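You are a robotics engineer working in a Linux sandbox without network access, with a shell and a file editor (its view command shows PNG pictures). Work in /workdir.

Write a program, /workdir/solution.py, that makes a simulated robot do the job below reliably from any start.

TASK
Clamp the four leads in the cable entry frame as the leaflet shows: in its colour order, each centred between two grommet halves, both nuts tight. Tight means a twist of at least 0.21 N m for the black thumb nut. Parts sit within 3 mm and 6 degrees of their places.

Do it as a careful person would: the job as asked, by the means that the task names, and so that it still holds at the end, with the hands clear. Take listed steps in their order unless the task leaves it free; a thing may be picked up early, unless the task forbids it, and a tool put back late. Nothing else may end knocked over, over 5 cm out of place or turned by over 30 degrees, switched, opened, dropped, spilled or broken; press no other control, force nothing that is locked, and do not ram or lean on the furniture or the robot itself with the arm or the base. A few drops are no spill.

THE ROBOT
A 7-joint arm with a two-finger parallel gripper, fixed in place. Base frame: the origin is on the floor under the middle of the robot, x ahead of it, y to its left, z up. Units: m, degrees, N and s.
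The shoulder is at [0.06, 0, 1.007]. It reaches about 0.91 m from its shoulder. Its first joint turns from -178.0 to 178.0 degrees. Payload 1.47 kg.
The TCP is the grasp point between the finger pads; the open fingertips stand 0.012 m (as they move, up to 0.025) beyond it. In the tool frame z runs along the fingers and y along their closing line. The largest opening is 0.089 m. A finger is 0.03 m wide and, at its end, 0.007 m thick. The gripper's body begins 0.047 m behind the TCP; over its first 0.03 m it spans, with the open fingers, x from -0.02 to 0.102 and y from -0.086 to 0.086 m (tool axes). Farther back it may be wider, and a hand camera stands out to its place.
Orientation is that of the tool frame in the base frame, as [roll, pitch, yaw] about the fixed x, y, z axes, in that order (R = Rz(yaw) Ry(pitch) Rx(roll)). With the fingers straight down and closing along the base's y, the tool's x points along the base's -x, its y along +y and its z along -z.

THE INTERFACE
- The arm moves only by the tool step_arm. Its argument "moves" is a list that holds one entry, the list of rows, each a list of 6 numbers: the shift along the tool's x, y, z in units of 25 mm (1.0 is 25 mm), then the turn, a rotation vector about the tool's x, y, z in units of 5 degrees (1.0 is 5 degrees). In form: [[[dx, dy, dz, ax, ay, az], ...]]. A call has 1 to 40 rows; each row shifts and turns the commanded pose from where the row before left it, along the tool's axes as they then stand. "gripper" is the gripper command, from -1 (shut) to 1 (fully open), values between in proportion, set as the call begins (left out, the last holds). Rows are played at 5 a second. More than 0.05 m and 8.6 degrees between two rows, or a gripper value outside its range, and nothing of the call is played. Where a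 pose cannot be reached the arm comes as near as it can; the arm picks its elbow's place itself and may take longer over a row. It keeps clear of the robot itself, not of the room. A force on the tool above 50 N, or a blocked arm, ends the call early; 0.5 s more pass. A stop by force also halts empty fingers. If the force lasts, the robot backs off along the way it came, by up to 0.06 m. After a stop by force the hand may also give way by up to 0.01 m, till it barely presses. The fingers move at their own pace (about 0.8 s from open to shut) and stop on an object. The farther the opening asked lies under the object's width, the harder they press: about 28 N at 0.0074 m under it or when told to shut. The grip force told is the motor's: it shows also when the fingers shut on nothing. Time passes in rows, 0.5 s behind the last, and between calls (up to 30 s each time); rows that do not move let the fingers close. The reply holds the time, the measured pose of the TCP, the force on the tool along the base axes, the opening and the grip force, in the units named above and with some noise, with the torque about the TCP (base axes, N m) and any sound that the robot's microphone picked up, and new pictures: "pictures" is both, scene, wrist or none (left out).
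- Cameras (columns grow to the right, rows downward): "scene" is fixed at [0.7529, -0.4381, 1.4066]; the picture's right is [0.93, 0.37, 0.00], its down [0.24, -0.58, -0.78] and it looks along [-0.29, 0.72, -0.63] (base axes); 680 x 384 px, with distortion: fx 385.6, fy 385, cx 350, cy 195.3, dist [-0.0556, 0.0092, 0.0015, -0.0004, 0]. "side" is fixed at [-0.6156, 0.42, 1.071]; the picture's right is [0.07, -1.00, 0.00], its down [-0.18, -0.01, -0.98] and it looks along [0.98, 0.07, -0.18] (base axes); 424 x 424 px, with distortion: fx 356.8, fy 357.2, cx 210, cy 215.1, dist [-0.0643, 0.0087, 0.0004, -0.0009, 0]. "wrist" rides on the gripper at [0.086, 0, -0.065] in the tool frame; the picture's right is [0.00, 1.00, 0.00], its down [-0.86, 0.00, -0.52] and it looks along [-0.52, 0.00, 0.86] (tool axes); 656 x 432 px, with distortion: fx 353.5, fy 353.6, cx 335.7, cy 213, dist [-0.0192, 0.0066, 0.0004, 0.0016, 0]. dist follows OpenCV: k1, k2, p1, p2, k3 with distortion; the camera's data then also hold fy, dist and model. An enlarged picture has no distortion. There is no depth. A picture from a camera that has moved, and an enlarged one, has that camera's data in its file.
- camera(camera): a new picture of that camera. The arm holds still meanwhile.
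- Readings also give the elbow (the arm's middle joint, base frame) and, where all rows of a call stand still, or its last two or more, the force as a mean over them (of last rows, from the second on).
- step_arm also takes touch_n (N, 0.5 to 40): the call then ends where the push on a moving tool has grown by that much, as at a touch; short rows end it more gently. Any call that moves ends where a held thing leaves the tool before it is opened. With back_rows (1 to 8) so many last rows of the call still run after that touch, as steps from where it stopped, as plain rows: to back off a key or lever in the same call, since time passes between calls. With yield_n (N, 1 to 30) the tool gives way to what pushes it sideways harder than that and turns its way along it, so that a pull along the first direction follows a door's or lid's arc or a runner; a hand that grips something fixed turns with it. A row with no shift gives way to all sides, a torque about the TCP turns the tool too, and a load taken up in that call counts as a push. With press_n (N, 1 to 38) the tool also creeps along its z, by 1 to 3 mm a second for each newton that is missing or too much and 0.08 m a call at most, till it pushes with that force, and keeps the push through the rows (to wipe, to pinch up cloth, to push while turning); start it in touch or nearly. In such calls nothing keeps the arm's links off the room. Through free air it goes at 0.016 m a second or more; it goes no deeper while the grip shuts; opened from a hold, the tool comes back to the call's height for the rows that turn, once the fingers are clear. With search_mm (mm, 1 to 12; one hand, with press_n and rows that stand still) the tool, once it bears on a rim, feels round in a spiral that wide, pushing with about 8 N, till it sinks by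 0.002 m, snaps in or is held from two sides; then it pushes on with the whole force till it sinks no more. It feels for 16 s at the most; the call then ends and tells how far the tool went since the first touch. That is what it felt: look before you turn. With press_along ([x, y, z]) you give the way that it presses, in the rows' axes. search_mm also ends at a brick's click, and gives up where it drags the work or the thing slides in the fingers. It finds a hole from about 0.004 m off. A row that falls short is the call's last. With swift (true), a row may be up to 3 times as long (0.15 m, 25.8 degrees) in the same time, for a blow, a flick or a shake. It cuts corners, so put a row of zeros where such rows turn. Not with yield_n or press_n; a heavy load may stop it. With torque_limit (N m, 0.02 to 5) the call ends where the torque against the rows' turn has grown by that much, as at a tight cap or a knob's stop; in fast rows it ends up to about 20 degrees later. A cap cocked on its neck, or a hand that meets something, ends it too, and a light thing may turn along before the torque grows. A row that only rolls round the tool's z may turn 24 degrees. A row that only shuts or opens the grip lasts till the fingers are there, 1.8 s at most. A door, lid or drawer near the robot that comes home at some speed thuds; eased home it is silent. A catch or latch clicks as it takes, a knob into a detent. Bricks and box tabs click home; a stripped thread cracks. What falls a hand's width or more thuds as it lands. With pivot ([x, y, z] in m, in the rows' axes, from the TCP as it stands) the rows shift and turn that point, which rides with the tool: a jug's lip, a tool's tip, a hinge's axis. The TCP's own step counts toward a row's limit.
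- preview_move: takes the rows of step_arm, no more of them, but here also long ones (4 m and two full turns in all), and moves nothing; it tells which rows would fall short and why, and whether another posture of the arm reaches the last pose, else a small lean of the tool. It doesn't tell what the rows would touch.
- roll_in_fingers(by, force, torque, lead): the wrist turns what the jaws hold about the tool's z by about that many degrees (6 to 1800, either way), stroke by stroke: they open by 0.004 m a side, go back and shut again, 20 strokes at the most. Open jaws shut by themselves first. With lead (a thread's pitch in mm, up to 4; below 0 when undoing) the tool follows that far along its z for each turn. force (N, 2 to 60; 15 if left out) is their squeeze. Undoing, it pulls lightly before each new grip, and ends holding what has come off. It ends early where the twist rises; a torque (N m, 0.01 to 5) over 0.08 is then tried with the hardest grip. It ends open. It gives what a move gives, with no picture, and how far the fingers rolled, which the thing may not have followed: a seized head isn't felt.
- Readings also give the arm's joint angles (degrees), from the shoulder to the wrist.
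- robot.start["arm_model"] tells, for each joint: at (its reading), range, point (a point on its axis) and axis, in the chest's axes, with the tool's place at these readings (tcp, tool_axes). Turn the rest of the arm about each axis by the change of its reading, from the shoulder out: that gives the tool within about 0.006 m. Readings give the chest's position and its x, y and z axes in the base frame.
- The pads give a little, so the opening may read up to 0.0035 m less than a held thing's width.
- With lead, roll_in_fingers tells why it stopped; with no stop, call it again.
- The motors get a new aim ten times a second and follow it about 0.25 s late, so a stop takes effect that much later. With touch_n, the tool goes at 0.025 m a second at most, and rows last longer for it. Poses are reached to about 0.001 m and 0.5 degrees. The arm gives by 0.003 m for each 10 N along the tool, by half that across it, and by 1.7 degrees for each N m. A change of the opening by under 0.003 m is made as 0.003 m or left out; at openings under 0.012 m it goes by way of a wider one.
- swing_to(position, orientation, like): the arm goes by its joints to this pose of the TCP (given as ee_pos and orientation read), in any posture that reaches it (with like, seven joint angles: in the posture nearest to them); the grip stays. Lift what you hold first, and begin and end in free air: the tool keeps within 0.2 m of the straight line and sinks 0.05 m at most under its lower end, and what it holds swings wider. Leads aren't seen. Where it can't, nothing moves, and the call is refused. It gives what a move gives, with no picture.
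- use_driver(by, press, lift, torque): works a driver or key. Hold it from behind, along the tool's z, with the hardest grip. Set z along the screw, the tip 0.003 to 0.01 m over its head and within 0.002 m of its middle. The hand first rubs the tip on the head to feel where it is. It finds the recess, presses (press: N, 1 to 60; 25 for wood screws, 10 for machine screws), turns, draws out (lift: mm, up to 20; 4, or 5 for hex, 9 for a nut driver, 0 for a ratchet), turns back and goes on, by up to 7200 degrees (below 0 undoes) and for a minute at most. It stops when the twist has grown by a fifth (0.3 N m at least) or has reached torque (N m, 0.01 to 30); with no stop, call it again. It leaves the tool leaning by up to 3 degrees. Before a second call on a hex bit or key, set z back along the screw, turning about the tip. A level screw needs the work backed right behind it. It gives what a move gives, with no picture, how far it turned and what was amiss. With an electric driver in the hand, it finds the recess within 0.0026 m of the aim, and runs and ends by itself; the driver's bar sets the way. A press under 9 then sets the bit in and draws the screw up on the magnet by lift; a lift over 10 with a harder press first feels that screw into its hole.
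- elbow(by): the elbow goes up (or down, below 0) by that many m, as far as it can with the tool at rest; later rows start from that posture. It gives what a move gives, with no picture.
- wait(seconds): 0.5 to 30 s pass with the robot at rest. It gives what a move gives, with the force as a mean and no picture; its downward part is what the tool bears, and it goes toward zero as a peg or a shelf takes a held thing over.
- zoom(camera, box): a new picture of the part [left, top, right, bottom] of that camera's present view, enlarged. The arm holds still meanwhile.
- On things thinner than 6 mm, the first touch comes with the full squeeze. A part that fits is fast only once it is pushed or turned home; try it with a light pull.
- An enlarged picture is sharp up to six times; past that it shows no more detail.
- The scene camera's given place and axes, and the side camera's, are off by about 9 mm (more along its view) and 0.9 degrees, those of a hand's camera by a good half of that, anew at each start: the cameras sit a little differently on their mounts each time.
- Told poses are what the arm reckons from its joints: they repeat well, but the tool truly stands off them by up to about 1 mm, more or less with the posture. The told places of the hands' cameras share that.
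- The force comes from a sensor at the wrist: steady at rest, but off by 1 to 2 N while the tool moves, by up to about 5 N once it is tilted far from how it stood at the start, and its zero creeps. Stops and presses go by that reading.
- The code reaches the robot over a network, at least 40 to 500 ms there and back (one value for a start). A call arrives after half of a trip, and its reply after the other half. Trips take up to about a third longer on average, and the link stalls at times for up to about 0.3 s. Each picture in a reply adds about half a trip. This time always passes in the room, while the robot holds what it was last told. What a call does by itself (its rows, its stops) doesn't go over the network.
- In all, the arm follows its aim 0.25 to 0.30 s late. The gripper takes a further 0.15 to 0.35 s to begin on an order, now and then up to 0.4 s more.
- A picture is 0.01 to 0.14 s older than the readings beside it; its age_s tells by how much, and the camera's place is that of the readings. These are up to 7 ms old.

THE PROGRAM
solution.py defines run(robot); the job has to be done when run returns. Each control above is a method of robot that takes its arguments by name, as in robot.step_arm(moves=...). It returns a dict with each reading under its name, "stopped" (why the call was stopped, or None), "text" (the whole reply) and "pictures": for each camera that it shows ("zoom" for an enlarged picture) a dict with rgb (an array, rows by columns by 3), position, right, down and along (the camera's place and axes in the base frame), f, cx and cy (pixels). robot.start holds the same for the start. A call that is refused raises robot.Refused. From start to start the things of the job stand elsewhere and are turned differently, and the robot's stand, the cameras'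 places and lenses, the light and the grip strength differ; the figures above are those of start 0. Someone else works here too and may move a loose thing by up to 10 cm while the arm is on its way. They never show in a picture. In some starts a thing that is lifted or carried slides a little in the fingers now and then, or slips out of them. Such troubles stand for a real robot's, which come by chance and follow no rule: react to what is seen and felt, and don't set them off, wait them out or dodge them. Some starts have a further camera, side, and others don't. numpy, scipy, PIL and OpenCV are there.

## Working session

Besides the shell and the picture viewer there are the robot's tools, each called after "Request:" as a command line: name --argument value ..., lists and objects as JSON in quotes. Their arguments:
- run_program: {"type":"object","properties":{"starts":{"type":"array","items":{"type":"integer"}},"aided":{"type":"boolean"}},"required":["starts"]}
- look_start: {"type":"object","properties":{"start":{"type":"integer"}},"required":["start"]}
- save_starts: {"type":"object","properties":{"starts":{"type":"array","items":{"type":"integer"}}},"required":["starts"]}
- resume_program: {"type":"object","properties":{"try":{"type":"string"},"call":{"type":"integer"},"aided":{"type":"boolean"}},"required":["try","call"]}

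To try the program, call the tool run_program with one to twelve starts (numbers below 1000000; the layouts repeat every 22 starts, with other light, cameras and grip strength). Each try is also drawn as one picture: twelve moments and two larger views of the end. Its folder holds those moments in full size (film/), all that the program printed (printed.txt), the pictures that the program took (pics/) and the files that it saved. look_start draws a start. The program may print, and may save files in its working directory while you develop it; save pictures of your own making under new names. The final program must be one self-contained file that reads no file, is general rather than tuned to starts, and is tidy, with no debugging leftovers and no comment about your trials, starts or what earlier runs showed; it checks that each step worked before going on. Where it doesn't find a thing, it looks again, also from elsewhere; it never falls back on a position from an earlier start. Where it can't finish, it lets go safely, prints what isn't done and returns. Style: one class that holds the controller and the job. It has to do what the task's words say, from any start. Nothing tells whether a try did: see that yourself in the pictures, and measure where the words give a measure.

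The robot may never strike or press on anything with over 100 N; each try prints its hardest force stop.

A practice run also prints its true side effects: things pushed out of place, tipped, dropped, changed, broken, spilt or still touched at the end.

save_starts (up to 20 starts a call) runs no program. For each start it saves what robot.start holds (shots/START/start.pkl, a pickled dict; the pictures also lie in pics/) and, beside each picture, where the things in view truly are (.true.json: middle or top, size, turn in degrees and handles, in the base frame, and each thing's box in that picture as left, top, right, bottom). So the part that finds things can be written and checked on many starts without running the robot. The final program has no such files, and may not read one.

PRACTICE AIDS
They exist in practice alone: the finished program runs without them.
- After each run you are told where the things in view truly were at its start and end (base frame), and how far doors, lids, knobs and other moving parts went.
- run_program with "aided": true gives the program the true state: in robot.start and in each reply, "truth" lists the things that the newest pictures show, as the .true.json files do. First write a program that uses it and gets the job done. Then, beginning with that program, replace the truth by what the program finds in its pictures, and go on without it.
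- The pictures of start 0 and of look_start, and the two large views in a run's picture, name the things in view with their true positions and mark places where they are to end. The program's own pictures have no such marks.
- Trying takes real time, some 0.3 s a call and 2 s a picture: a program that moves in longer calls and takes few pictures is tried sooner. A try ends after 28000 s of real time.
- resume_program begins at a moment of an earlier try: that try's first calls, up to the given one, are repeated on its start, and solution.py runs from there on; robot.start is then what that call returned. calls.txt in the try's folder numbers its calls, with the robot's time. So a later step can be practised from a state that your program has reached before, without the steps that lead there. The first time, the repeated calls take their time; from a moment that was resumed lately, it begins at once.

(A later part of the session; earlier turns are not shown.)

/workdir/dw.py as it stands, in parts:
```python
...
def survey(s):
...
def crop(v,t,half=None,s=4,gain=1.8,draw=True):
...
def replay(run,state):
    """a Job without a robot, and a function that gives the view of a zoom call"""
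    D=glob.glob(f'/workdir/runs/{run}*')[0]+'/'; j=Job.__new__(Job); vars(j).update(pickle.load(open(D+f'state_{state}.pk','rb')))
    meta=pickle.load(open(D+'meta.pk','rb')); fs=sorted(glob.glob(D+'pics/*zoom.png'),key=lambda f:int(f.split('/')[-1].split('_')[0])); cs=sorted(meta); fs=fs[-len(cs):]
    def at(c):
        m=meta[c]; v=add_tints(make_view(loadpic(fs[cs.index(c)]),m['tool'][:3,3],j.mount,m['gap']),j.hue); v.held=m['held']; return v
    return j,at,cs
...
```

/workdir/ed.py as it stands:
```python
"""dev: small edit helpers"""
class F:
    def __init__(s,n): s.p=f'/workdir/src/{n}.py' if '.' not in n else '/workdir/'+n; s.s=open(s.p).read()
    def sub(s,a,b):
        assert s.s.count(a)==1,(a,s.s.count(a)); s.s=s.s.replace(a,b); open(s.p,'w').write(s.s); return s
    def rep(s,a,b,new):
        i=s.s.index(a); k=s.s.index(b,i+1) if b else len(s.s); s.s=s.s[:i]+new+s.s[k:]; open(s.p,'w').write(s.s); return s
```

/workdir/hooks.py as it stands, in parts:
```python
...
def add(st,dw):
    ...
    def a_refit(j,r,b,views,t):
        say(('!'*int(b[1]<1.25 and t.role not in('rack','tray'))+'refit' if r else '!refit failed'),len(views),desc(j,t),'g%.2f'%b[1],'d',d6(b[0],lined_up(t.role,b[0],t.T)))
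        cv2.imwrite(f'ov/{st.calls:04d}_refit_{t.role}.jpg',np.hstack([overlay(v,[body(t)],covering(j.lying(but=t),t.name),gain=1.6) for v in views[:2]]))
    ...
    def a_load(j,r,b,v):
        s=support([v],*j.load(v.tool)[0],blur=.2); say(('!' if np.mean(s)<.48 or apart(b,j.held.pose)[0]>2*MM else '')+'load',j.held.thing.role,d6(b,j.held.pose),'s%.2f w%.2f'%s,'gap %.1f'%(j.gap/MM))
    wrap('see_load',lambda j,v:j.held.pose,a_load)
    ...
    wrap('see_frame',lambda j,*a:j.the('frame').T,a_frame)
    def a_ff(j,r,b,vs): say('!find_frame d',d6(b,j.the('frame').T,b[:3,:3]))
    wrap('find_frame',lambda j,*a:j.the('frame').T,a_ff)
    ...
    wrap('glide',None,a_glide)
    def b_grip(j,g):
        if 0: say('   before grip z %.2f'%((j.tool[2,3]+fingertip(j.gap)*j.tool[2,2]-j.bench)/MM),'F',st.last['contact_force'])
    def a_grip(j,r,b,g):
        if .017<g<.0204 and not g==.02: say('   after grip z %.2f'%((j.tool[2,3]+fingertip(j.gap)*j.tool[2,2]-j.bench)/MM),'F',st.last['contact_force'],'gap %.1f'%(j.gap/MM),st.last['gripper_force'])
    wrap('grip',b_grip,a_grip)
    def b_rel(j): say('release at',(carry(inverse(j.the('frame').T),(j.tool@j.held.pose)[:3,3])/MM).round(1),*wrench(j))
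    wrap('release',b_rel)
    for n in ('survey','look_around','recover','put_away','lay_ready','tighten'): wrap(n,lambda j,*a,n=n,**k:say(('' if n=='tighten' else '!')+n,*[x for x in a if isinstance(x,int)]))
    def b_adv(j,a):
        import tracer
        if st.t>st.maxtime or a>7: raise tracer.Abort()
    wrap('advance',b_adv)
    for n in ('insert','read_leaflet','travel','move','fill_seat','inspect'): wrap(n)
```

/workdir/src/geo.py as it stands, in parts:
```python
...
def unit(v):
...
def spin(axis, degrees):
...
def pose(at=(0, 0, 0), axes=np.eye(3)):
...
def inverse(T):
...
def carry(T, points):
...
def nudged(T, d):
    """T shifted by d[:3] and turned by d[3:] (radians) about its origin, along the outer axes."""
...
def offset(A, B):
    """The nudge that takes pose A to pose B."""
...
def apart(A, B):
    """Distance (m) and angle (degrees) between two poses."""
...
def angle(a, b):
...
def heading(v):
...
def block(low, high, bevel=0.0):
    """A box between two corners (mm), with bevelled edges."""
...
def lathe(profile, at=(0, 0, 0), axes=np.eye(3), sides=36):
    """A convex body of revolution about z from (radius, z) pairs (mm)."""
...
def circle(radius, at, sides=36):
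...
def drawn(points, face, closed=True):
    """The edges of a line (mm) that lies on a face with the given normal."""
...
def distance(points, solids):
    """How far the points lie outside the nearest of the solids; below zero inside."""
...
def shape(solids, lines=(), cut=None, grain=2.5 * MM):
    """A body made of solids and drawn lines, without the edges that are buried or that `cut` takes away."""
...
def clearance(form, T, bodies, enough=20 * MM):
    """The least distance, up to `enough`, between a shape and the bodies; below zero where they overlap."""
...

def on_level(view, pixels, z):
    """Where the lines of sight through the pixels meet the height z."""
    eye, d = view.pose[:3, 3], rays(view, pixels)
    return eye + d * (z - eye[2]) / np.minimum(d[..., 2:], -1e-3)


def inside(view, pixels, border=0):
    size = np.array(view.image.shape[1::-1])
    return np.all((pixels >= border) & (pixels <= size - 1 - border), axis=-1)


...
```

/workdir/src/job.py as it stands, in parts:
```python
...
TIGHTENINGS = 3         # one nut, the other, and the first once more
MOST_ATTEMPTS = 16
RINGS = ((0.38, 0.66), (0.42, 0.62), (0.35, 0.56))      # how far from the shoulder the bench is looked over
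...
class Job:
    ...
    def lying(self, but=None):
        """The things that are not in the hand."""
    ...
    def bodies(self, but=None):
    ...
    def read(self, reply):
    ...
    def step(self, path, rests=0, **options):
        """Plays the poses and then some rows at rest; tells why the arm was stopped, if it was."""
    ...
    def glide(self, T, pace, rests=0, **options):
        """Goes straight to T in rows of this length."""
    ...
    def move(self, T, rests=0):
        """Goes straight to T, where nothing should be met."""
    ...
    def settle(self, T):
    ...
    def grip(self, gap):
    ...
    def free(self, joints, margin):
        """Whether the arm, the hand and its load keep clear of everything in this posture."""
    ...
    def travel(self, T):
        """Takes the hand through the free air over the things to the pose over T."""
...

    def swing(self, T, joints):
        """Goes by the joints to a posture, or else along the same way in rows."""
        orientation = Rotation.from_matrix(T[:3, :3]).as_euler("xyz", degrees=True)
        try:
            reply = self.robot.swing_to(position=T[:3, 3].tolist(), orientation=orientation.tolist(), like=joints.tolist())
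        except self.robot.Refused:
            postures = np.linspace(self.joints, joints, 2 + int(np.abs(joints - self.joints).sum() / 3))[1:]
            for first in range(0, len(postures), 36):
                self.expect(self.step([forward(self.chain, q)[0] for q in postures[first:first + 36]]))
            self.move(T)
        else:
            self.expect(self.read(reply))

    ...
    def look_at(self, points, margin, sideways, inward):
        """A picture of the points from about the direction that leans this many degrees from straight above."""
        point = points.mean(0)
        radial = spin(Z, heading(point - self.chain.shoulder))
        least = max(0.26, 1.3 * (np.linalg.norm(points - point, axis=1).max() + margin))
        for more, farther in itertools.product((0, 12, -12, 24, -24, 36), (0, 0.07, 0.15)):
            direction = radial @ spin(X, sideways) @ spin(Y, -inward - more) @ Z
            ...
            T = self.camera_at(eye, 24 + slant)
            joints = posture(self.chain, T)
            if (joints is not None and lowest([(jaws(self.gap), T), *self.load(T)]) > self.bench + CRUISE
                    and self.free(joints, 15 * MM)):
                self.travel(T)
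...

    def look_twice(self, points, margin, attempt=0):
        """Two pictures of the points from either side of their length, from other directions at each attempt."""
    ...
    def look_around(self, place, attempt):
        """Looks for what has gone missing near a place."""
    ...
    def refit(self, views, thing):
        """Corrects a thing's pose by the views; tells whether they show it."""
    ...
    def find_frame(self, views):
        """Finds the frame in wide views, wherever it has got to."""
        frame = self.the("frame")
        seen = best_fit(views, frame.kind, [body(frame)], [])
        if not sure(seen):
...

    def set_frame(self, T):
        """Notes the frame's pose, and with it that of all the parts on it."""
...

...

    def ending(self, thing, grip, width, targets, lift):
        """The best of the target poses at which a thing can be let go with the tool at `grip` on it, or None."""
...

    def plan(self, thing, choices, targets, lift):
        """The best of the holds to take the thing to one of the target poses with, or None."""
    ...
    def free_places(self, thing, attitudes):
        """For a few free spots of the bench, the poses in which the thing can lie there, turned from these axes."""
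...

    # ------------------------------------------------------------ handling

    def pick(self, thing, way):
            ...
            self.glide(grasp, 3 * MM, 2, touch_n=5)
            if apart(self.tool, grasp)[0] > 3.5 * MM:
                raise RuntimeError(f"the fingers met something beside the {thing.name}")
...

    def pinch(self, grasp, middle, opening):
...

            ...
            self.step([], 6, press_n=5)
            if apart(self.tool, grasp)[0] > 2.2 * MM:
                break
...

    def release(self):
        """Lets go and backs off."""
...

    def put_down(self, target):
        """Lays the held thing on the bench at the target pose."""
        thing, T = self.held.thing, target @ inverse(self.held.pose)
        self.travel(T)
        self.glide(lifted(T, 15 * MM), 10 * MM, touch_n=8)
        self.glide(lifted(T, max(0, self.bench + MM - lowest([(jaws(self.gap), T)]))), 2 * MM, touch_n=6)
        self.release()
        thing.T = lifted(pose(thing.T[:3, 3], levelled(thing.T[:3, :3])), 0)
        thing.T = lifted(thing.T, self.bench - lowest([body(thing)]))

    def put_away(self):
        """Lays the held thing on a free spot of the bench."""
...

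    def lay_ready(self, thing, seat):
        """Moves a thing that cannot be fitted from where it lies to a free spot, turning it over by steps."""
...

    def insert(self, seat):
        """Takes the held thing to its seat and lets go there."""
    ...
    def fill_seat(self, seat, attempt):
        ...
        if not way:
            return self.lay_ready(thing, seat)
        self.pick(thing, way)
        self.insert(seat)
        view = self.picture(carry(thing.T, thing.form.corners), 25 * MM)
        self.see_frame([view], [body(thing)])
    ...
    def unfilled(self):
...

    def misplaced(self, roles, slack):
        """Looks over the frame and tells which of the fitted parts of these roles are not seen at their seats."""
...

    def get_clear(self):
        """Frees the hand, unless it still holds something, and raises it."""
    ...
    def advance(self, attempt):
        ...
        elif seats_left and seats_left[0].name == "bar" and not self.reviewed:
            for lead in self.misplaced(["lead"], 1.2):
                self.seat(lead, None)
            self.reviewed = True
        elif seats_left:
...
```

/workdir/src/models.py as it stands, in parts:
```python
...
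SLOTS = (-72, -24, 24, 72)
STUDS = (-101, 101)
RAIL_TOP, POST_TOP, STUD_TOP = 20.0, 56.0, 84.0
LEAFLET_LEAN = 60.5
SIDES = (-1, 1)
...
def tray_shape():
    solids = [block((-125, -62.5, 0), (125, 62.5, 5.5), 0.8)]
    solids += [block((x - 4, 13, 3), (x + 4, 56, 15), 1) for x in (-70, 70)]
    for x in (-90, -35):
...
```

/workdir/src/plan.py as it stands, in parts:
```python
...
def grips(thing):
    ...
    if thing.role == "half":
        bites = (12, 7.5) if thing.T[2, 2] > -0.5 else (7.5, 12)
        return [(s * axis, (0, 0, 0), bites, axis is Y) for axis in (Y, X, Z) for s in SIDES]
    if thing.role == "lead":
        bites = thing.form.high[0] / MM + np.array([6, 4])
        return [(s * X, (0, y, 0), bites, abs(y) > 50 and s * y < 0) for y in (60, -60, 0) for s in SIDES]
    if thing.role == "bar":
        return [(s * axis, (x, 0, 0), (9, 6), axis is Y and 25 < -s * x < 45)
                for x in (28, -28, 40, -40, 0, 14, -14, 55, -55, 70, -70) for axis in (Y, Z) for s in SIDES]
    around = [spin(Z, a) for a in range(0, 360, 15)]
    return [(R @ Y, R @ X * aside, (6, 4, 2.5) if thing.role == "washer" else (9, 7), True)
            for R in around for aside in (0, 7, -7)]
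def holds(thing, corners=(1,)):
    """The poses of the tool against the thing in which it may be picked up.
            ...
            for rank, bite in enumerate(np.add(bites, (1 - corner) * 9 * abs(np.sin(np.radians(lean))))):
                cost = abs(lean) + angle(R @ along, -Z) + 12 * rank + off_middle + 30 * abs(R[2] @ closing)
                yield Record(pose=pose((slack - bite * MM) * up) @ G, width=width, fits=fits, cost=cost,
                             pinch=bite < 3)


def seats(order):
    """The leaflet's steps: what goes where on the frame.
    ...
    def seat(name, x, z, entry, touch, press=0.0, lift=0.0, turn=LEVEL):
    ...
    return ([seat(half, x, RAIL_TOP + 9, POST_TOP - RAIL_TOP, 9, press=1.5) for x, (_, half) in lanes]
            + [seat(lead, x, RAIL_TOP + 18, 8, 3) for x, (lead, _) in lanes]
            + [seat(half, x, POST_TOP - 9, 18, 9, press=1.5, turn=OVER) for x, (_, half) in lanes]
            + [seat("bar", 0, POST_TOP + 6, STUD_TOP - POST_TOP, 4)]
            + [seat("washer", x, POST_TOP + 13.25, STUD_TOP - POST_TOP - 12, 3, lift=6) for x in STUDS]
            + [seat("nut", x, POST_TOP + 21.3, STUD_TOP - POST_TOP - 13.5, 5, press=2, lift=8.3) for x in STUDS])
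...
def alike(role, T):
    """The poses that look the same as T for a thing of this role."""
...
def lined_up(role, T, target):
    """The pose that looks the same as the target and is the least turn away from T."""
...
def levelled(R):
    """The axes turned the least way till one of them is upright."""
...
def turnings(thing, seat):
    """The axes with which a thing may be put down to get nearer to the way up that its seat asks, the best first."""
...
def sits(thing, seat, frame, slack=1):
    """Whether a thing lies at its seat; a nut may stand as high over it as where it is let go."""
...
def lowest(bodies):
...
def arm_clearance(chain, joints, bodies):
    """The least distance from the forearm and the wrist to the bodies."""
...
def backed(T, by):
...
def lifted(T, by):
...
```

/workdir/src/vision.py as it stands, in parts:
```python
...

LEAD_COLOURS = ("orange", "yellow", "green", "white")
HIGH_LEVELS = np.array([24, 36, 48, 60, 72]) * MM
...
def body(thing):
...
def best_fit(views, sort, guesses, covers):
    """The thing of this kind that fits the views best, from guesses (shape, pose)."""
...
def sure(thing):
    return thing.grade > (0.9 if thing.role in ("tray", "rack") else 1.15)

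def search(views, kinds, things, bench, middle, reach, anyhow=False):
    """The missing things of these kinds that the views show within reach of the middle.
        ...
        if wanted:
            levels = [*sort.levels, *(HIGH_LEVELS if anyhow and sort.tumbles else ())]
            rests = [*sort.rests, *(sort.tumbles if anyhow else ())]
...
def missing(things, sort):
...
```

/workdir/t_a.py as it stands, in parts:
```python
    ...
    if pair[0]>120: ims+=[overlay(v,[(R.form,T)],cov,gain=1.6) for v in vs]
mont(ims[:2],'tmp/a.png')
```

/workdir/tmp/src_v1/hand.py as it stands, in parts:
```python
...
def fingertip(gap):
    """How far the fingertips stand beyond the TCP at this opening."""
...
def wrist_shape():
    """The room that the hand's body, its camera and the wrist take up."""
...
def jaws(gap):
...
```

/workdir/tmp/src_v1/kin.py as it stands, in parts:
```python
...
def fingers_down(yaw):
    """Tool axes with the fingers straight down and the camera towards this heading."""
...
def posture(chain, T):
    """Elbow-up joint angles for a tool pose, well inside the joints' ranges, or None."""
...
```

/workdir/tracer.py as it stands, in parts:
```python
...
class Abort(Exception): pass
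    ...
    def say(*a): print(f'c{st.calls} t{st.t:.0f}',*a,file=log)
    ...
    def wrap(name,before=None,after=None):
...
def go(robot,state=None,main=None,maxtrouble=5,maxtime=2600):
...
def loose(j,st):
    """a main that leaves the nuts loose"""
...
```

```bash
cd /workdir && cp -r src tmp/src_v2 && cat > tmp/e.py <<'E'
from ed import F
F('models').sub('STUDS = (-101, 101)\n','STUDS = (-101, 101)\nRIBS, RIB_TOP = (-70, 70), 15.0\n').sub('block((x - 4, 13, 3), (x + 4, 56, 15), 1) for x in (-70, 70)','block((x - 4, 13, 3), (x + 4, 56, RIB_TOP), 1) for x in RIBS')
F('geo').rep('def on_level','def inside','')
F('vision').sub('''    return thing.grade > (0.9 if thing.role in ("tray", "rack") else 1.15)''','''    """Whether a sighting can be trusted; what carries other things shows less of itself."""
    return thing.grade > (0.9 if thing.role in ("tray", "rack") or thing.form.riders else 1.15)''').sub('''LEAD_COLOURS = (''','''PARTS = ("half", "lead", "bar", "washer", "nut")
LEAD_COLOURS = (''').sub('anyhow and sort.tumbles else','anyhow and sort.role in PARTS else')
p=F('plan')
p.sub('(12, 7.5) if thing.T[2, 2] > -0.5 else (7.5, 12)','(14, 11, 7.5) if thing.T[2, 2] > -0.5 else (11, 9, 7.5)')
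p.sub('np.array([6, 4])','np.array([11, 6, 4])').sub('(x, 0, 0), (9, 6), axis','(x, 0, 0), (11, 9, 6), axis').sub('(6, 4, 2.5) if thing.role == "washer" else (9, 7)','(9, 6, 4, 2.5) if thing.role == "washer" else (14, 11, 9, 7)')
p.sub('''                cost = abs(lean) + angle(R @ along, -Z) + 12 * rank + off_middle + 30 * abs(R[2] @ closing)
                yield Record(pose=pose((slack - bite * MM) * up) @ G, width=width, fits=fits, cost=cost,
                             pinch=bite < 3)
''','''                cost = abs(lean) + angle(R @ along, -Z) + 10 * rank + off_middle + 30 * abs(R[2] @ closing)
                if bite > 3 or abs(lean) < 30:
                    yield Record(pose=pose((slack - bite * MM) * up) @ G, width=width, fits=fits, cost=cost,
                                 pinch=bite < 3)


def fingerings(thing):
    """The gaps and poses of the tool at which a fingertip rests on top of the thing, the most upright first."""
    top = carry(thing.T, thing.form.corners)[:, 2].max()
    spots = thing.T[:3, 3] + np.vstack([(0, 0, 0), circle(6 * MM, (0, 0, 0), 6)])
    ends = [(0, 0), (0, 12), (0, -12)] + [(s * lean, -s * 12) for lean in (16, 32, 48) for s in SIDES]
    for (lean, x), spot, y, yaw in itertools.product(ends, spots, (0, 16, -16, 40, -40), range(0, 360, 15)):
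        gap, axes = 2 * abs(y) * MM, fingers_down(yaw) @ spin(Y, lean)
        T = pose(spot - axes @ (x * MM, (y + 4.5 * np.sign(y)) * MM, fingertip(gap)), axes)
        yield gap, lifted(T, top - lowest([(jaws(gap), T)]))
''')
p.sub('seat(lead, x, RAIL_TOP + 18, 8, 3)','seat(lead, x, RAIL_TOP + 17.4, 8.6, 3, lift=0.6)').sub('STUD_TOP - POST_TOP, 4)]','STUD_TOP - POST_TOP, 4, lift=0.8)]').sub('12, 3, lift=6)','12, 3, lift=8)')
j=F('job')
j.sub('MOST_ATTEMPTS = 16','MOST_ATTEMPTS = 24')
j.sub('''    def swing(self''','''    def carry_to(self, T):
        """Takes the hand to just over T: straight there if the way is free, else high over the things."""
        d = offset(self.tool, backed(T, HOVER))
        postures = [posture(self.chain, nudged(self.tool, share * d)) for share in np.linspace(0, 1, 25)]
        if (all(q is not None and self.free(q, 6 * MM) for q in postures)
                and np.abs(np.diff([self.joints, *postures], axis=0)).max() < 10):
            self.move(backed(T, HOVER))
        else:
            self.travel(T)

    def swing(self''')
j.rep('''        seen = best_fit(views, frame.kind, [body(frame)], [])''','''    def set_frame''','''        found = search(views, [frame.kind], [], self.bench, frame.T[:3, 3], 0.15)
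        seen = max([best_fit(views, frame.kind, [body(frame)], []), *found], key=lambda t: t.grade)
        if not sure(seen):
            raise RuntimeError("the frame is not to be seen")
        self.set_frame(lined_up("frame", frame.T, seen.T))

''')
j.rep('''        joints = posture(self.chain, T)
        if (joints is None or lowest([(wrist''','''    def ending''','''        if (lowest([(jaws(width), T)]) < self.bench + MM or lowest([(wrist_shape(), T)]) < self.bench + 8 * MM
                or any(clearance(jaws(gap), T, bodies, MM) < MM for gap in {opening, width, (width + opening) / 2})):
            return None
        joints = posture(self.chain, T)
        if (joints is None or clearance(wrist_shape(), T, bodies) < 8 * MM
                or arm_clearance(self.chain, joints, bodies) < 10 * MM
                or any(clearance(jaws(opening), backed(T, by * MM), bodies, MM) < MM for by in (14, 28))):
            return None
        spare = clearance(jaws(opening), lifted(T, 4 * MM), bodies, 5 * MM)
        return Record(cost=0.03 * abs(joints[6]) + 3 * (5 - spare / MM) + max(0, 50 - joints[3]))

    def pick_ways(self, thing, choices):
        """Those of the holds by which the thing can be picked up where it lies, roughly the best first."""
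        others = self.bodies(but=thing)
        above = [body(t) for t in self.things if t.role in PARTS and t.T[2, 3] > thing.T[2, 3] + 4 * MM]
        if any(clearance(thing.form, lifted(thing.T, by * MM), above) < -1.5 * MM for by in range(8, 60, 8)):
            return
        for hold in sorted(choices, key=lambda hold: hold.cost):
            T = lifted(thing.T @ hold.pose, 2.5 * MM * hold.pinch)
            for extra, cost in ((12 * MM, 0), (7 * MM, 10)):
                room = self.room(T, hold.width, hold.width + extra, others)
                if room:
                    yield Record(hold=hold, opening=hold.width + extra, cost=hold.cost + room.cost + cost)
                    break

''')
j.sub('''    # ------------------------------------------------------------ handling
''','''    def drags(self, thing):
        """The shifts that take a thing along the ground to a more open place, the best first."""
        others, start = self.bodies(but=thing), lifted(thing.T, 1.5 * MM)

        def openness(shift):
            place = thing.T[:3, 3] + shift
            column = place + np.outer(np.arange(12, 100, 15) * MM, Z)
            space = np.min([distance(carry(inverse(T), column), form.solids) for form, T in others], axis=0)
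            edge = cv2.pointPolygonTest(self.outline, place[:2], True)
            too_far = max(0, np.linalg.norm((place - self.chain.shoulder)[:2]) - 0.62)
            return np.minimum(space, 50 * MM).mean() + min(edge, 50 * MM) - 0.3 * too_far

        touch = min(0, clearance(thing.form, start, others)) - 0.5 * MM
        shifts = [spin(Z, yaw) @ X * length * MM for yaw in range(0, 360, 20) for length in (20, 40)]
        return sorted((s for s in shifts if openness(s) > openness(0) + 2 * MM and all(
            clearance(thing.form, pose(share * s) @ start, others) > touch for share in (0.25, 0.5, 0.75, 1))),
            key=openness, reverse=True)

    # ------------------------------------------------------------ handling
''')
j.sub('> 2.2 * MM:','> 3.5 * MM:')
j.rep('''    def put_down''','''    def put_away''','''    def put_down(self, target):
        """Lays the held thing down at the target pose."""
        thing, T = self.held.thing, target @ inverse(self.held.pose)
        self.carry_to(T)
        self.glide(lifted(T, 12 * MM), 10 * MM, 2, touch_n=8)
        self.glide(lifted(T, max(0, self.bench + MM - lowest([(jaws(self.gap), T)]))), 2 * MM, touch_n=4)
        self.release()
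        thing.T = pose(thing.T[:3, 3], levelled(thing.T[:3, :3]))
        thing.T = lifted(thing.T, lowest([(thing.form, target)]) - lowest([body(thing)]))

''')
j.rep('''    def lay_ready''','''    def insert''','''    def shift(self, thing, choices, targets):
        """Takes a thing by one of the holds to one of the target poses; tells whether there was a way to."""
        way = self.plan(thing, choices, targets, 3 * MM)
        if way:
            self.pick(thing, way)
            self.put_down(way.target)
        return bool(way)

    def lay_aside(self, thing, attitudes):
        """Moves a thing to a free spot and leaves it there with one of these axes; tells whether there was a way to."""
        turning = angle(attitudes[0][2], thing.T[2, :3]) > 30
        choices = list(holds(thing, (1, 0, -1) if turning else (1,)))
        return any(self.pick_ways(thing, choices)) and any(self.shift(thing, choices, targets)
                                                           for targets in self.free_places(thing, attitudes))

    def perch(self, washer):
        """Moves a washer that can only be pinched onto a rib of the tray, for a deeper grip; tells whether it could."""
        tray = self.the("tray")
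        parts = [body(t) for t in self.lying(but=washer) if t.role in PARTS]
        places = [tray.T @ pose(np.multiply((x, 35, RIB_TOP + 1.25), MM)) for x in RIBS if tray]
        return any(clearance(washer.form, T, parts) > 15 * MM and self.shift(washer, holds(washer), alike("washer", T))
                   for T in sorted(places, key=lambda T: apart(T, washer.T)[0]))

    def drag(self, thing):
        """Draws a thing that cannot be gripped where it lies into the open, with a fingertip on top of it."""
        others, shifts = self.bodies(but=thing), self.drags(thing)[:10]
        ways = ((gap, T, shift) for gap, T in fingerings(thing) if shifts and self.room(T, gap, gap, others)
                for shift in shifts if all(self.room(pose(share * shift) @ T, gap, gap, others) for share in (1, 0.6, 0.3)))
        gap, T, shift = next(ways, (0, None, None))
        if T is None:
            raise RuntimeError(f"no way to take the {thing.name}")
        pressing = dict(press_n=6, press_along=(-T[2, :3]).tolist())
        self.grip(gap)
        self.travel(backed(T, HOVER))
        self.settle(backed(T, HOVER))
        self.glide(backed(T, 2 * MM), 4 * MM, touch_n=6)
        self.step([], 6, **pressing)
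        self.glide(pose(shift) @ self.tool, 3 * MM, **pressing)
        thing.T = pose(shift) @ thing.T
        self.move(backed(self.tool, HOVER))

    def lay_ready(self, thing, seat):
        """Helps a thing that cannot be fitted from where it lies: turns it, moves it or a neighbour away, or drags it."""
        near = [t for t in self.lying(but=thing)
                if t.role in PARTS and not t.seat and clearance(*body(thing), [body(t)]) < 15 * MM]
        if not (any(self.lay_aside(thing, attitudes) for attitudes in turnings(thing, seat))
                or any(self.lay_aside(t, [levelled(t.T[:3, :3])]) for t in near)):
            self.drag(thing)

''')
j.sub('''            return self.lay_ready(thing, seat)
        self.pick(thing, way)''','''            return self.lay_ready(thing, seat)
        if way.hold.pinch and attempt < 8 and self.perch(thing):
            return
        self.pick(thing, way)''')
j.rep('''    def misplaced''','''    def get_clear''','''    def misplaced(self, roles, slack, attempt=0):
        """Looks over the frame and tells which of the fitted parts of these roles are not seen at their seats."""
        frame = self.the("frame")
        views = self.look_twice(carry(frame.T, frame.form.corners), 70 * MM, attempt)
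        self.find_frame(views)
        return [t for t in self.things if t.seat and t.role in roles
                and not (self.refit(views, t) and sits(t, t.seat, frame.T, slack))]

    def review(self, attempt):
        """Finds the frame again and, while the bar is not on, takes back the leads that have been disturbed."""
        unclamped = any(seat.name == "bar" for seat in self.unfilled())
        for lead in self.misplaced(["lead"] * unclamped, 1.2, attempt):
            self.seat(lead, None)

    def recover(self, attempt):
        """Gets the hand empty and clear after a step went wrong, and looks at how things lie now."""
        place = self.tool[:3, 3]
        self.get_clear()
        if not self.held and self.lost():
            self.look_around(place, attempt)
        if not self.held and (self.lost() or attempt % 4 == 3):
            self.survey(attempt)
        self.review(attempt)
        if self.held:
            self.put_away()

    def lost(self):
        """Whether there is a part whose place is not known."""
        return any(missing(self.things, sort) for sort in self.kinds.values() if sort.role in PARTS)

''')
j.sub('''            for lead in self.misplaced(["lead"], 1.2):
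                self.seat(lead, None)
            self.reviewed = True''','''            self.review(attempt)
            self.reviewed = True''')
h=F('hooks.py')
h.sub("'put_away','lay_ready','tighten')","'put_away','lay_ready','tighten','perch','drag','lay_aside','review')").sub("('' if n=='tighten' else '!')","('' if n in('tighten','review') else '!')").sub("say('!find_frame d'","say('!'*int(apart(b,j.the('frame').T)[0]>2*MM)+'find_frame d'").sub("np.mean(s)<.48 or","np.mean(s)<.42 or").sub("if r else '!refit failed')","if r else '!'*int(b[1]>0)+'refit failed')")
E
./py tmp/e.py && cat t_plan.py && cat > tmp/a.py <<'E'
from dw import *
j,at,cs=replay('033_start6',645)
w=j.loose('washer')[0]; F=j.the('frame')
print(carry(inverse(F.T),w.T[:3,3])/MM)
t=time.time(); print(any(j.pick_ways(w,list(holds(w)))),time.time()-t)
t=time.time(); sh=j.drags(w); print([(F.T[:3,:3].T@s/MM).round()[:2] for s in sh],time.time()-t)
others=j.bodies(but=w)
for i,(gap,T) in enumerate(fingerings(w)):
    if j.room(T,gap,gap,others):
        ok=[s for s in sh[:10] if all(j.room(pose(k*s)@T,gap,gap,others) for k in (1,.6,.3))]
        print(i,gap,angle(T[:3,2],-Z),heading(F.T[:3,:3].T@T[:3,0]),len(ok),time.time()-t)
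        if ok: break
print(time.time()-t)
E
./py tmp/a.py
```

```text
from dw import *
st=pickle.load(open('shots/6/start.pkl','rb'))
order=[('orange lead','blue half'),('yellow lead','black half'),('green lead','blue half'),('white lead','black half')]
K=catalogue()
def things_of(s): return [Record(name=n,role=K[n].role,kind=K[n],form=K[n].forms[i],T=T,seat=None) for n,i,T in pickle.load(open(f'/workdir/tmp/things{s}.pk','rb'))]
for s in [int(a) for a in sys.argv[1:]] or range(22):
    j=Job(Record(start=st)); j.things=things_of(s); j.bench=j.the('frame').T[2,3]; t0=time.time(); out=[]
    for t in j.things:
        if t.role in('washer','nut','half') and angle(t.T[:3,2]*np.sign(t.T[2,2]),Z)<18: t.T=lined_up('washer',t.T,pose(t.T[:3,3]))
        if t.role in('washer','nut'): t.T[2,3]+=0.001
    F=j.the('frame').T
    for seat in seats(order):
        c=[t for t in j.things if t.name==seat.name and not t.seat and (t.role!='half' or t.T[2,2]*seat.pose[2,2]>0)]
        if not c: out.append('none'); continue
        t=c[0]; p=j.plan(t,[h for h in holds(t) if h.fits],alike(t.role,F@seat.pose),seat.lift)
        r=100*np.linalg.norm(t.T[:2,3]-[.06,0])
        if p:
            a,b=angle((t.T@p.hold.pose)[:3,2],-Z),angle((p.target@p.hold.pose)[:3,2],-Z)
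            if max(a,b)>9 or p.opening-p.hold.width<.01: out.append('%s r%.0f %.0f/%.0f%s'%(t.role,r,a,b,' tight'*int(p.opening-p.hold.width<.01)))
        else:
            w=next(j.pick_ways(t,holds(t)),None); out.append('%s r%.0f PARK %s'%(t.role,r,'%.0f'%angle((t.T@w.hold.pose)[:3,2],-Z) if w else 'IMPOSSIBLE'))
        t.seat=seat; t.T=F@seat.pose
    for x in STUDS:
        pl=carry(F,np.array([x,0,87])*MM); T=pose(pl,fingers_down(heading(pl-j.chain.shoulder))); q=posture(j.chain,T)
        c=min(min(clearance(f,T@turned(Z,a),[body(j.the('leaflet'))],0.1) for f in (wrist_shape(),jaws(.04))) for a in range(0,360,15))
        out.append('stud r%.0f q4 %s c%.0f'%(100*np.linalg.norm(pl[:2]-[.06,0]),q is not None and round(q[3]),c/MM))
    print(s,'; '.join(out),flush=True)
[ 81.3505 -84.557    1.6633]
False 0.17367792129516602
[array([-13., -38.]), array([-25., -31.]), array([  1., -40.]), array([-34., -21.]), array([-35.,  19.]), array([-39.,  -8.]), array([-40.,   6.]), array([-27.,  30.]), array([39.,  8.]), array([ 15., -37.]), array([34., 21.]), array([40., -6.]), array([ 35., -19.]), array([ 27., -30.]), array([20.,  4.]), array([-20.,  -4.]), array([20., -3.]), array([-20.,   3.]), array([-12., -16.]), array([25., 31.]), array([-17., -11.]), array([17., 11.]), array([ -6., -19.]), array([18., -9.]), array([-18.,   9.]), array([  1., -20.]), array([12., 16.]), array([ 13., -15.]), array([  7., -19.]), array([-13.,  15.]), array([ 6., 19.])] 0.15428447723388672
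998 0.032 0.0 141.76049639769036 4 2.356492519378662
2.356529951095581
```

```bash
cd /workdir && cat > tmp/e.py <<'E'
from ed import F
j=F('job')
j.rep('''        others, shifts = self.bodies(but=thing), self.drags(thing)[:10]''','''        gap, T, shift = next''','''        others, shifts = self.bodies(but=thing), self.drags(thing)
        ways = ((gap, T, shift) for group in (shifts[:3], shifts[3:15]) if group
                for gap, T in fingerings(thing) if self.room(T, gap, gap, others)
                for shift in group if all(self.room(pose(share * shift) @ T, gap, gap, others) for share in (1, 0.6, 0.3)))
''')
h=F('hooks.py')
h.sub("    def b_adv","""    def a_step(j,r,b,path,rests=0,**k):
        if 'press_along' in k: say('   press z %.1f'%((lowest([(jaws(j.gap),j.tool)])-j.bench)/MM),st.last['contact_force'],'moved',(offset(b,j.tool)[:3]/MM).round(1))
    wrap('step',lambda j,*a,**k:j.tool,a_step)
    def b_adv""")
E
./py tmp/e.py; cat > solution.py <<'E'
import sys; sys.path.insert(0,'/workdir')
import tracer
def run(robot):
    tracer.go(robot,'/workdir/runs/033_start6/state_645.pk',main=tracer.loose,maxtrouble=4)
E
```

```text
(no output)
```

Request:
resume_program --try "033_start6" --call 645

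```text
start 6: the program ran to its end; ended at 1286 s after 200 calls; force stops 0; side effects: none; picture: runs/034_start6/film.png
truly, at the start (base frame, m): cable entry frame middle [0.327, 0.493, 0.782], turned 68.0 degrees; orange sample lead middle [0.131, 0.605, 0.765], turned -45.0 degrees; blue grommet half middle [0.236, 0.324, 0.749], turned 174.0 degrees; blue grommet half middle [0.588, 0.11, 0.749], turned -57.0 degrees; yellow sample lead middle [0.166, 0.569, 0.763], turned -45.0 degrees; black grommet half middle [0.42, 0.144, 0.749], turned -24.0 degrees; black grommet half middle [0.484, 0.021, 0.749], turned -77.0 degrees; green sample lead middle [0.058, 0.779, 0.751], turned -40.0 degrees; blue grommet half middle [0.68, 0.029, 0.749], turned -176.0 degrees; blue grommet half middle [0.441, 0.338, 0.749], turned -67.0 degrees; white sample lead middle [0.095, 0.64, 0.763], turned -45.0 degrees; black grommet half middle [0.569, -0.055, 0.749], turned 100.0 degrees; black grommet half middle [0.307, 0.221, 0.749], turned -71.0 degrees; clamp bar middle [0.537, 0.358, 0.756], turned -46.0 degrees; brass washer middle [0.507, 0.281, 0.756], turned -137.0 degrees; brass washer middle [0.548, 0.263, 0.747], turned -141.0 degrees
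truly, at the end (base frame, m): cable entry frame middle [0.327, 0.493, 0.782], turned 68.0 degrees; orange sample lead middle [0.299, 0.427, 0.777], turned -112.0 degrees; blue grommet half middle [0.3, 0.426, 0.769], turned -112.0 degrees; blue grommet half middle [0.336, 0.516, 0.787], turned 68.0 degrees; yellow sample lead middle [0.317, 0.471, 0.777], turned -112.0 degrees; black grommet half middle [0.318, 0.471, 0.769], turned -112.0 degrees; black grommet half middle [0.353, 0.56, 0.787], turned 68.0 degrees; green sample lead middle [0.336, 0.515, 0.777], turned -112.0 degrees; blue grommet half middle [0.336, 0.516, 0.769], turned -112.0 degrees; blue grommet half middle [0.3, 0.426, 0.787], turned 68.0 degrees; white sample lead middle [0.352, 0.561, 0.777], turned -112.0 degrees; black grommet half middle [0.353, 0.56, 0.769], turned 68.0 degrees; black grommet half middle [0.318, 0.471, 0.787], turned 68.0 degrees; clamp bar middle [0.327, 0.492, 0.802], turned -111.0 degrees; brass washer middle [0.29, 0.399, 0.81], turned -34.0 degrees; brass washer middle [0.363, 0.587, 0.81], turned -66.0 degrees
Done.
fitted 17 tight 3 calls 845 t 1285.3 real 383 cpu 17 troubles 0
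```

```bash
cd /workdir; grep -v -E 'frame d|refit 2 (tray|rack)' runs/034_start6/log.txt | cut -c1-140
```

```text
c651 t980 refit 2 washer r65 a55 z0.7 t1 g1.50 d 0.13 -0.27 -1.06 -0.14 0.93 -0.00
c651 t980 !plan washer 0.0s None
c651 t980 !lay_ready
c651 t980 !lay_aside
c651 t980 !drag
c659 t1002    press z 1.4 [-0.2, -1.0, 5.7] moved [ 0.6  1.3 -1.9]
c660 t1006    press z 1.4 [-1.1, 0.9, 5.0] moved [ 29.7 -24.6   0.1]
c668 t1017 refit 2 washer r65 a52 z0.7 t0 g1.50 d -1.00 2.76 0.00 0.29 -0.47 -0.00
c668 t1017 plan washer 0.1s lean 0/0 extra 12 cost 33 pinch 1 at [ 0.   0.  -1.3]
c668 t1017 !perch
c668 t1017 plan washer 0.2s lean 0/0 extra 12 cost 33 pinch 1 at [ 0.   0.  -1.3]
c677 t1034    after grip z -0.28 F [0.0, -0.4, 4.6] gap 20.8 10.7
c682 t1043 !STOP step_arm stopped in row 1: the held thing left the tool
c682 t1043    after grip z -0.10 F [0.0, -1.1, 1.2] gap 19.2 5.8
c687 t1050    after grip z -0.30 F [-0.9, -0.7, 4.6] gap 19.2 12.4
c688 t1052    after grip z -0.30 F [0.0, -0.1, 4.0] gap 19.2 20.3
c689 t1053 picked d -0.02 0.11 0.08 -0.45 -0.33 0.00 gap 19.2
c692 t1067 release at [ -74.6 -291.4   15.6] F [ 0.2 -0.   0.3] M [-14.  43.  -0.]
c701 t1079 refit 2 washer r60 a32 z14.3 t0 g1.46 d -0.45 -0.14 -1.64 0.25 0.18 0.00
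c701 t1079 plan washer 0.2s lean 0/0 extra 12 cost 11 pinch 0 at [ 0.   0.  -4.8]
c710 t1095 picked d 0.22 -0.31 0.55 -0.45 -0.06 0.00 gap 20.8
c714 t1099 load washer -0.15 -0.04 0.10 -0.05 0.02 -0.09 s0.73 w0.69 gap 20.8
c717 t1102 load washer 0.07 0.02 -0.07 -0.07 0.02 -0.03 s0.73 w0.71 gap 20.8
c722 t1111 release at [101.    0.6  74.7] F [ 0.1 -0.1 -0. ] M [ 7. 16. 20.]
c726 t1116 refit 1 washer r66 a63 z69.3 t0 g1.69 d -0.46 0.12 -0.09 -0.23 0.03 -0.00
c726 t1116 SEAT washer -0.11 0.48 0.05 0.04 0.20 -0.00
c733 t1124 refit failed 2 tray r58 a24 z-1.4 t0 g0.00 d 0.00 0.00 0.00 0.00 0.00 0.00
c733 t1124 refit 2 nut r61 a21 z12.4 t1 g1.26 d 0.36 -0.47 -1.95 -1.88 1.77 0.05
c733 t1124 plan nut 0.1s lean 1/0 extra 12 cost 13 pinch 0 at [ 0.  0. -6.]
c742 t1141 picked d -1.08 0.03 0.80 -0.67 -1.52 0.01 gap 29.1
c746 t1145 load nut 0.13 -0.00 -0.47 -0.04 -0.00 -0.20 s0.66 w0.59 gap 29.1
c749 t1148 load nut 0.04 -0.00 -0.02 -0.13 -0.04 -0.22 s0.66 w0.58 gap 29.1
c751 t1152 STOP step_arm stopped in row 3: touch
c751 t1152    at [-100.5   -0.2   91.8] F [-0.3  0.1  0.6] M [-17. -22. -10.]
c756 t1159 STOP step_arm stopped in row 4: touch
c756 t1159    at [-101.3    0.4   90.8] F [-0.5 -0.   0.1] M [  0. -10.  -0.]
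c760 t1162 load nut 0.00 -0.00 -0.05 0.19 -0.08 -0.29 s0.66 w0.60 gap 29.1
c765 t1170 STOP step_arm stopped in row 4: touch
c765 t1170    at [-100.4   -0.    92.1] F [ 0.4 -0.4 -0.1] M [51. 57. -0.]
c768 t1174 STOP step_arm stopped in row 4: touch
c768 t1174    at [-100.1   -0.1   92.1] F [-0.1  0.2  0.5] M [-26.   0.   0.]
c773 t1182 STOP step_arm stopped in row 4: touch
c773 t1182    at [-99.4   0.3  92.2] F [-0.4 -0.1  1.3] M [ 14.  19. -10.]
c775 t1185 STOP step_arm stopped in row 5: touch
c775 t1185    at [-101.9    0.5   85.9] F [-0.   0.3  0.2] M [-30. -21. -10.]
c775 t1185 release at [-101.9    0.5   85.9] F [-0.   0.3  0.2] M [-30. -21. -10.]
c779 t1190 refit 1 nut r46 a60 z85.9 t1 g1.70 d -0.43 -0.95 0.12 0.50 -0.17 -0.00
c779 t1190 SEAT nut -0.78 0.43 8.22 0.01 -0.53 0.00
c785 t1197 refit failed 2 tray r58 a24 z-1.4 t0 g0.00 d 0.00 0.00 0.00 0.00 0.00 0.00
c785 t1197 refit 2 nut r58 a15 z12.4 t0 g1.33 d 0.46 -0.90 -3.06 0.37 -2.23 -0.01
c785 t1197 plan nut 0.0s lean 0/0 extra 12 cost 13 pinch 0 at [ 0.  0. -6.]
c794 t1214 picked d -0.40 0.93 0.54 -0.90 -0.11 0.00 gap 29.6
c798 t1220 load nut 0.14 0.01 -0.77 0.77 0.34 -0.01 s0.58 w0.51 gap 29.6
c801 t1224 load nut -0.07 -0.03 0.06 -0.13 -0.16 0.16 s0.59 w0.50 gap 29.6
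c806 t1232 STOP step_arm stopped in row 5: touch
c806 t1232    at [101.6   0.4  91.7] F [-0.1 -0.3  0.6] M [ 48. -28.  -0.]
c811 t1240 STOP step_arm stopped in row 4: touch
c811 t1240    at [100.7  -0.2  91. ] F [-0.4  0.3  0.7] M [-18.  51. -10.]
c815 t1242 load nut 0.04 -0.02 -0.07 -0.53 -0.62 -0.09 s0.58 w0.50 gap 29.6
c820 t1251 STOP step_arm stopped in row 4: touch
c820 t1251    at [101.1   0.3  90.8] F [-0.5 -0.   0.1] M [37.  5. -0.]
c825 t1258 STOP step_arm stopped in row 5: touch
c825 t1258    at [100.7   0.   90.8] F [-1.8  1.2  0.5] M [-90. -28. -20.]
c828 t1263 STOP step_arm stopped in row 4: touch
c828 t1263    at [101.8  -0.1  91.5] F [-0.4  0.1  0.4] M [  2. -16.   0.]
c833 t1271 STOP step_arm stopped in row 5: touch
c833 t1271    at [100.4   0.3  85.5] F [0.4 0.5 0.6] M [-42.  90.  10.]
c833 t1271 release at [100.4   0.3  85.5] F [0.4 0.5 0.6] M [-42.  90.  10.]
c837 t1275 refit 1 nut r66 a63 z85.5 t0 g1.71 d -0.51 -0.60 -0.14 0.50 -0.06 0.00
c837 t1275 SEAT nut -0.87 0.19 8.35 0.15 -0.44 0.00
c845 t1285 refit 2 white lead r63 a62 z36.8 t0 g1.28 d -0.70 -0.12 -2.61 0.64 1.60 0.04
c845 t1285 refit 2 green lead r58 a62 z36.5 t0 g1.45 d 0.37 -0.49 -0.26 0.35 0.88 -0.03
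c845 t1285 refit 2 orange lead r49 a61 z36.6 t0 g1.41 d -0.46 -0.21 -2.06 0.58 1.41 -0.04
c845 t1285 refit 2 yellow lead r54 a61 z36.9 t0 g1.46 d -0.72 0.19 -2.45 0.70 1.72 -0.05
c845 t1285 refit 2 bar r56 a62 z62.4 t1 g1.68 d -0.03 0.01 -0.17 0.58 0.62 -0.03
c845 t1285 refit 2 nut r66 a63 z87.0 t2 g1.48 d 0.77 0.30 1.47 -1.36 -1.29 -0.01
c845 t1285 refit 2 nut r46 a60 z86.9 t3 g1.42 d 0.52 -0.63 1.47 -0.89 3.33 0.02
```

```bash
cd /workdir; cat > tmp/a.py <<'E'
from dw import *
j,at,cs=replay('034_start6',845)
print(cs[-16:])
out=[]
for c in (749,779,801,837):
    v=at(c); 
    if v.held: T=v.tool@v.held[1]
    else: T=j.the('frame').T@pose(np.array([-101.8 if c==779 else 100.1,.3,85.7])*MM)
    f=j.kinds['nut'].forms[0]; T=fit([v],f,T,(3,3,3,3,3,1),(1,.7,.5,.3,.2,.2))
    out.append(cv2.resize(crop(v,Record(form=f,T=T),s=3,gain=2.4),(640,640)))
cv2.imwrite('tmp/a.png',np.vstack([np.hstack(out[:2]),np.hstack(out[2:])]))
E
./py tmp/a.py
```

```text
[730, 733, 738, 746, 749, 760, 779, 782, 785, 790, 798, 801, 815, 837, 842, 845]
```

View /workdir/tmp/a.png

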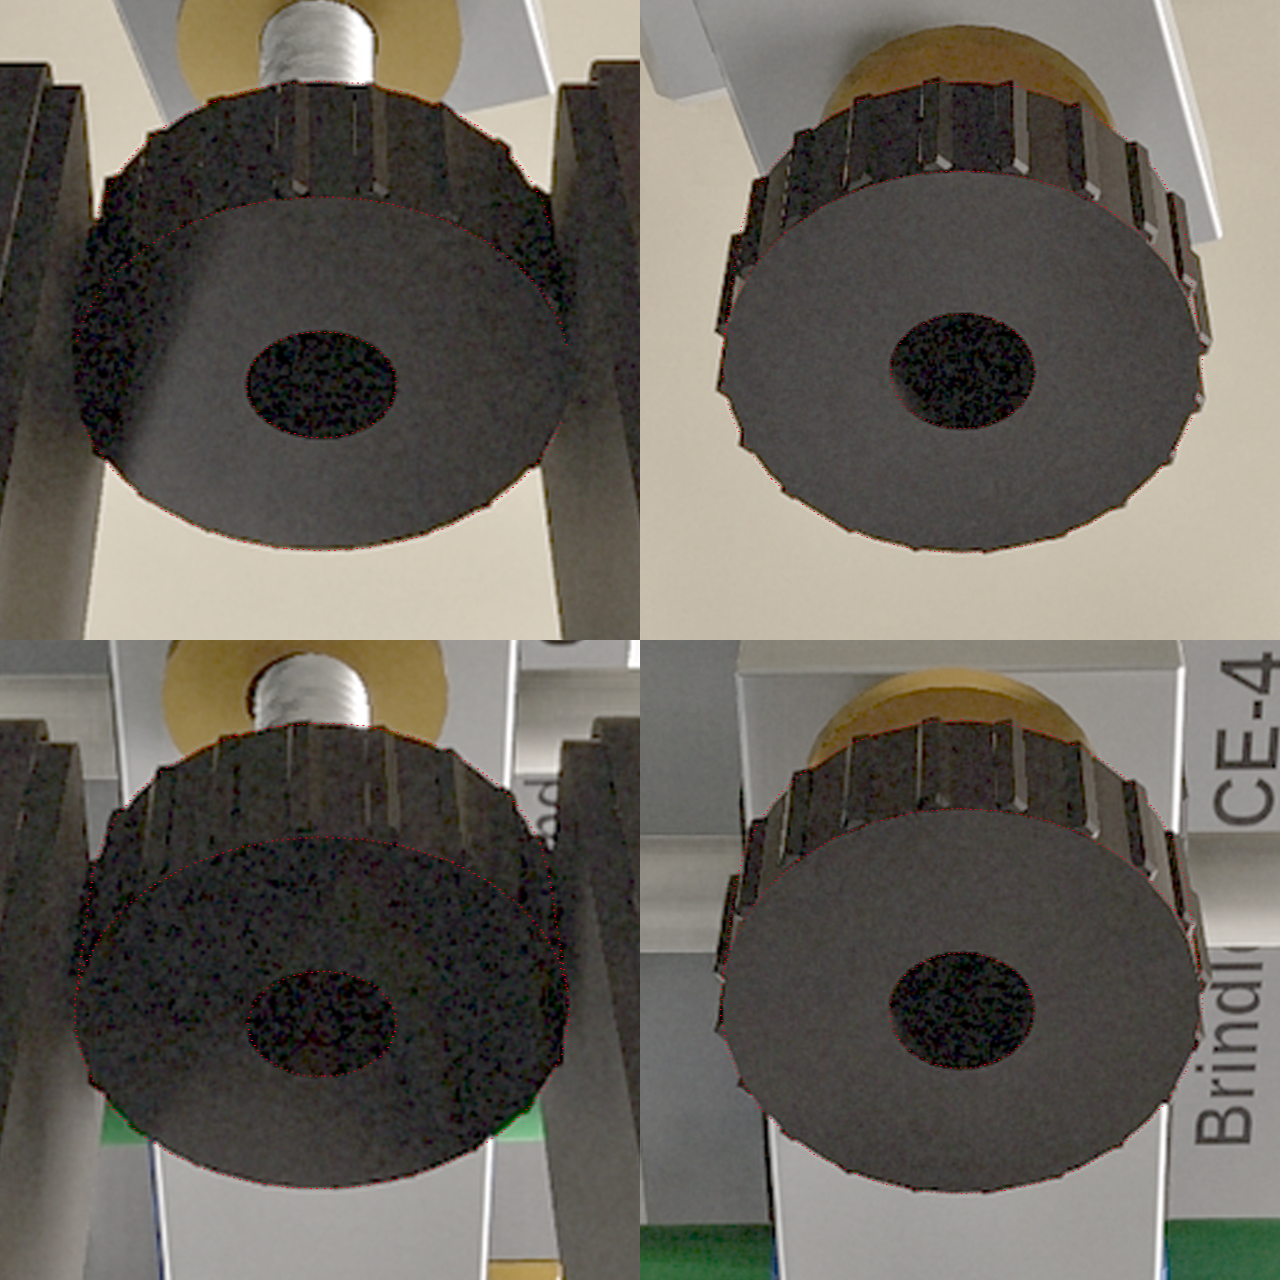

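```bash
cd /workdir && ls runs/032*/*.pk | tr '\n' ' '; grep -E 'SEAT nut|release at|   at' runs/032*/log.txt | cut -c1-100; cat > tmp/a.py <<'E'
from dw import *
import re
def nut(r,h,k): return shape([lathe([(r,-h),(r,h)]),lathe([(8,-7.5),(8,-4)])],[drawn(circle(k,(0,0,h)),Z)])
cases=[]
for run in ('032','033_start2','034'):
    L=open(glob.glob(f'runs/{run}*')[0]+'/log.txt').read()
    for c in re.findall(r'c(\d+) t\d+ SEAT nut',L)[:2]:
        j,at,cs=replay(run,int(c)); F=j.the('frame').T
        n=[t for t in j.things if t.role=='nut' and t.seat]; n=max(n,key=lambda t:t.seat.pose[0,3])
        v=at(max(x for x in cs if x<=int(c))); cases.append((v,F,n))
for r,h,k in ((14.5,5,4.35),(14.4,5,4.3),(14.3,5,4.3),(14.2,5,4.25)):
    f=nut(r,h,k); o=[]
    for v,F,n in cases:
        T=fit([v],f,n.T,(5,5,6,12,12,1),(1,.7,.5,.3,.2,.2,.2)); d=(T[:3,3]-(F@n.seat.pose)[:3,3])/MM; u=unit((v.pose[:3,3]-T[:3,3])*(1,1,0))
        o.append('%.2f %.2f z%.1f'%(d@u,d@np.cross(Z,u),d[2]))
    print(r,h,k,' | '.join(o))
E
./py tmp/a.py
```

```text
runs/032_start4/meta.pk runs/032_start4/state_109.pk runs/032_start4/state_161.pk runs/032_start4/state_200.pk runs/032_start4/state_272.pk runs/032_start4/state_304.pk runs/032_start4/state_341.pk runs/032_start4/state_369.pk runs/032_start4/state_389.pk runs/032_start4/state_410.pk runs/032_start4/state_428.pk runs/032_start4/state_435.pk c268 t425 release at [-101.1   -0.3   75.7] F [-0.1  0.1  0.1] M [ -2.  -1. -10.]
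c300 t474 release at [101.1   0.5  74.9] F [-0.  -0.  -0.1] M [ 5. -8. 20.]
c332 t519    at [-101.3    0.6   91. ] F [-0.4 -0.   0.3] M [ 7. 18. 10.]
c337 t527    at [-102.3    0.3   85.7] F [-0.1  0.   0.4] M [  0.  33. -10.]
c337 t527 release at [-102.3    0.3   85.7] F [-0.1  0.   0.4] M [  0.  33. -10.]
c341 t531 SEAT nut -0.86 0.18 7.05 -0.13 -0.54 0.00
c365 t570 release at [100.8  -0.1  85.4] F [-0.9 -0.2  1.9] M [25.  6. 20.]
c369 t574 SEAT nut -0.71 -0.08 6.55 0.05 -1.01 -0.00
c389 t754 SEAT nut -0.03 -0.03 -1.79 -0.34 0.21 0.00
c410 t944 SEAT nut -0.04 -0.03 -1.65 -0.35 0.15 0.00
c428 t978 SEAT nut -0.01 0.04 -1.67 -0.23 0.48 0.00
14.5 5 4.35 -0.93 -0.06 z7.0 | -0.72 -0.07 z6.5 | -1.33 -0.14 z7.7 | -0.88 -0.06 z8.2 | -0.90 0.19 z8.2 | -0.90 0.19 z8.3
14.4 5 4.3 -0.44 -0.06 z7.8 | -0.40 -0.06 z7.5 | -0.93 -0.13 z8.2 | -0.42 -0.05 z8.9 | -0.46 0.20 z8.8 | -0.40 0.20 z9.0
14.3 5 4.3 0.06 -0.05 z8.6 | -0.06 -0.07 z8.4 | -0.51 -0.13 z8.7 | 0.08 -0.05 z9.7 | 0.02 0.20 z9.4 | 0.09 0.19 z9.6
14.2 5 4.25 0.52 -0.05 z9.3 | 0.32 -0.08 z9.4 | -0.06 -0.12 z9.3 | 0.54 -0.05 z10.4 | 0.50 0.21 z10.0 | 0.60 0.19 z10.3
```

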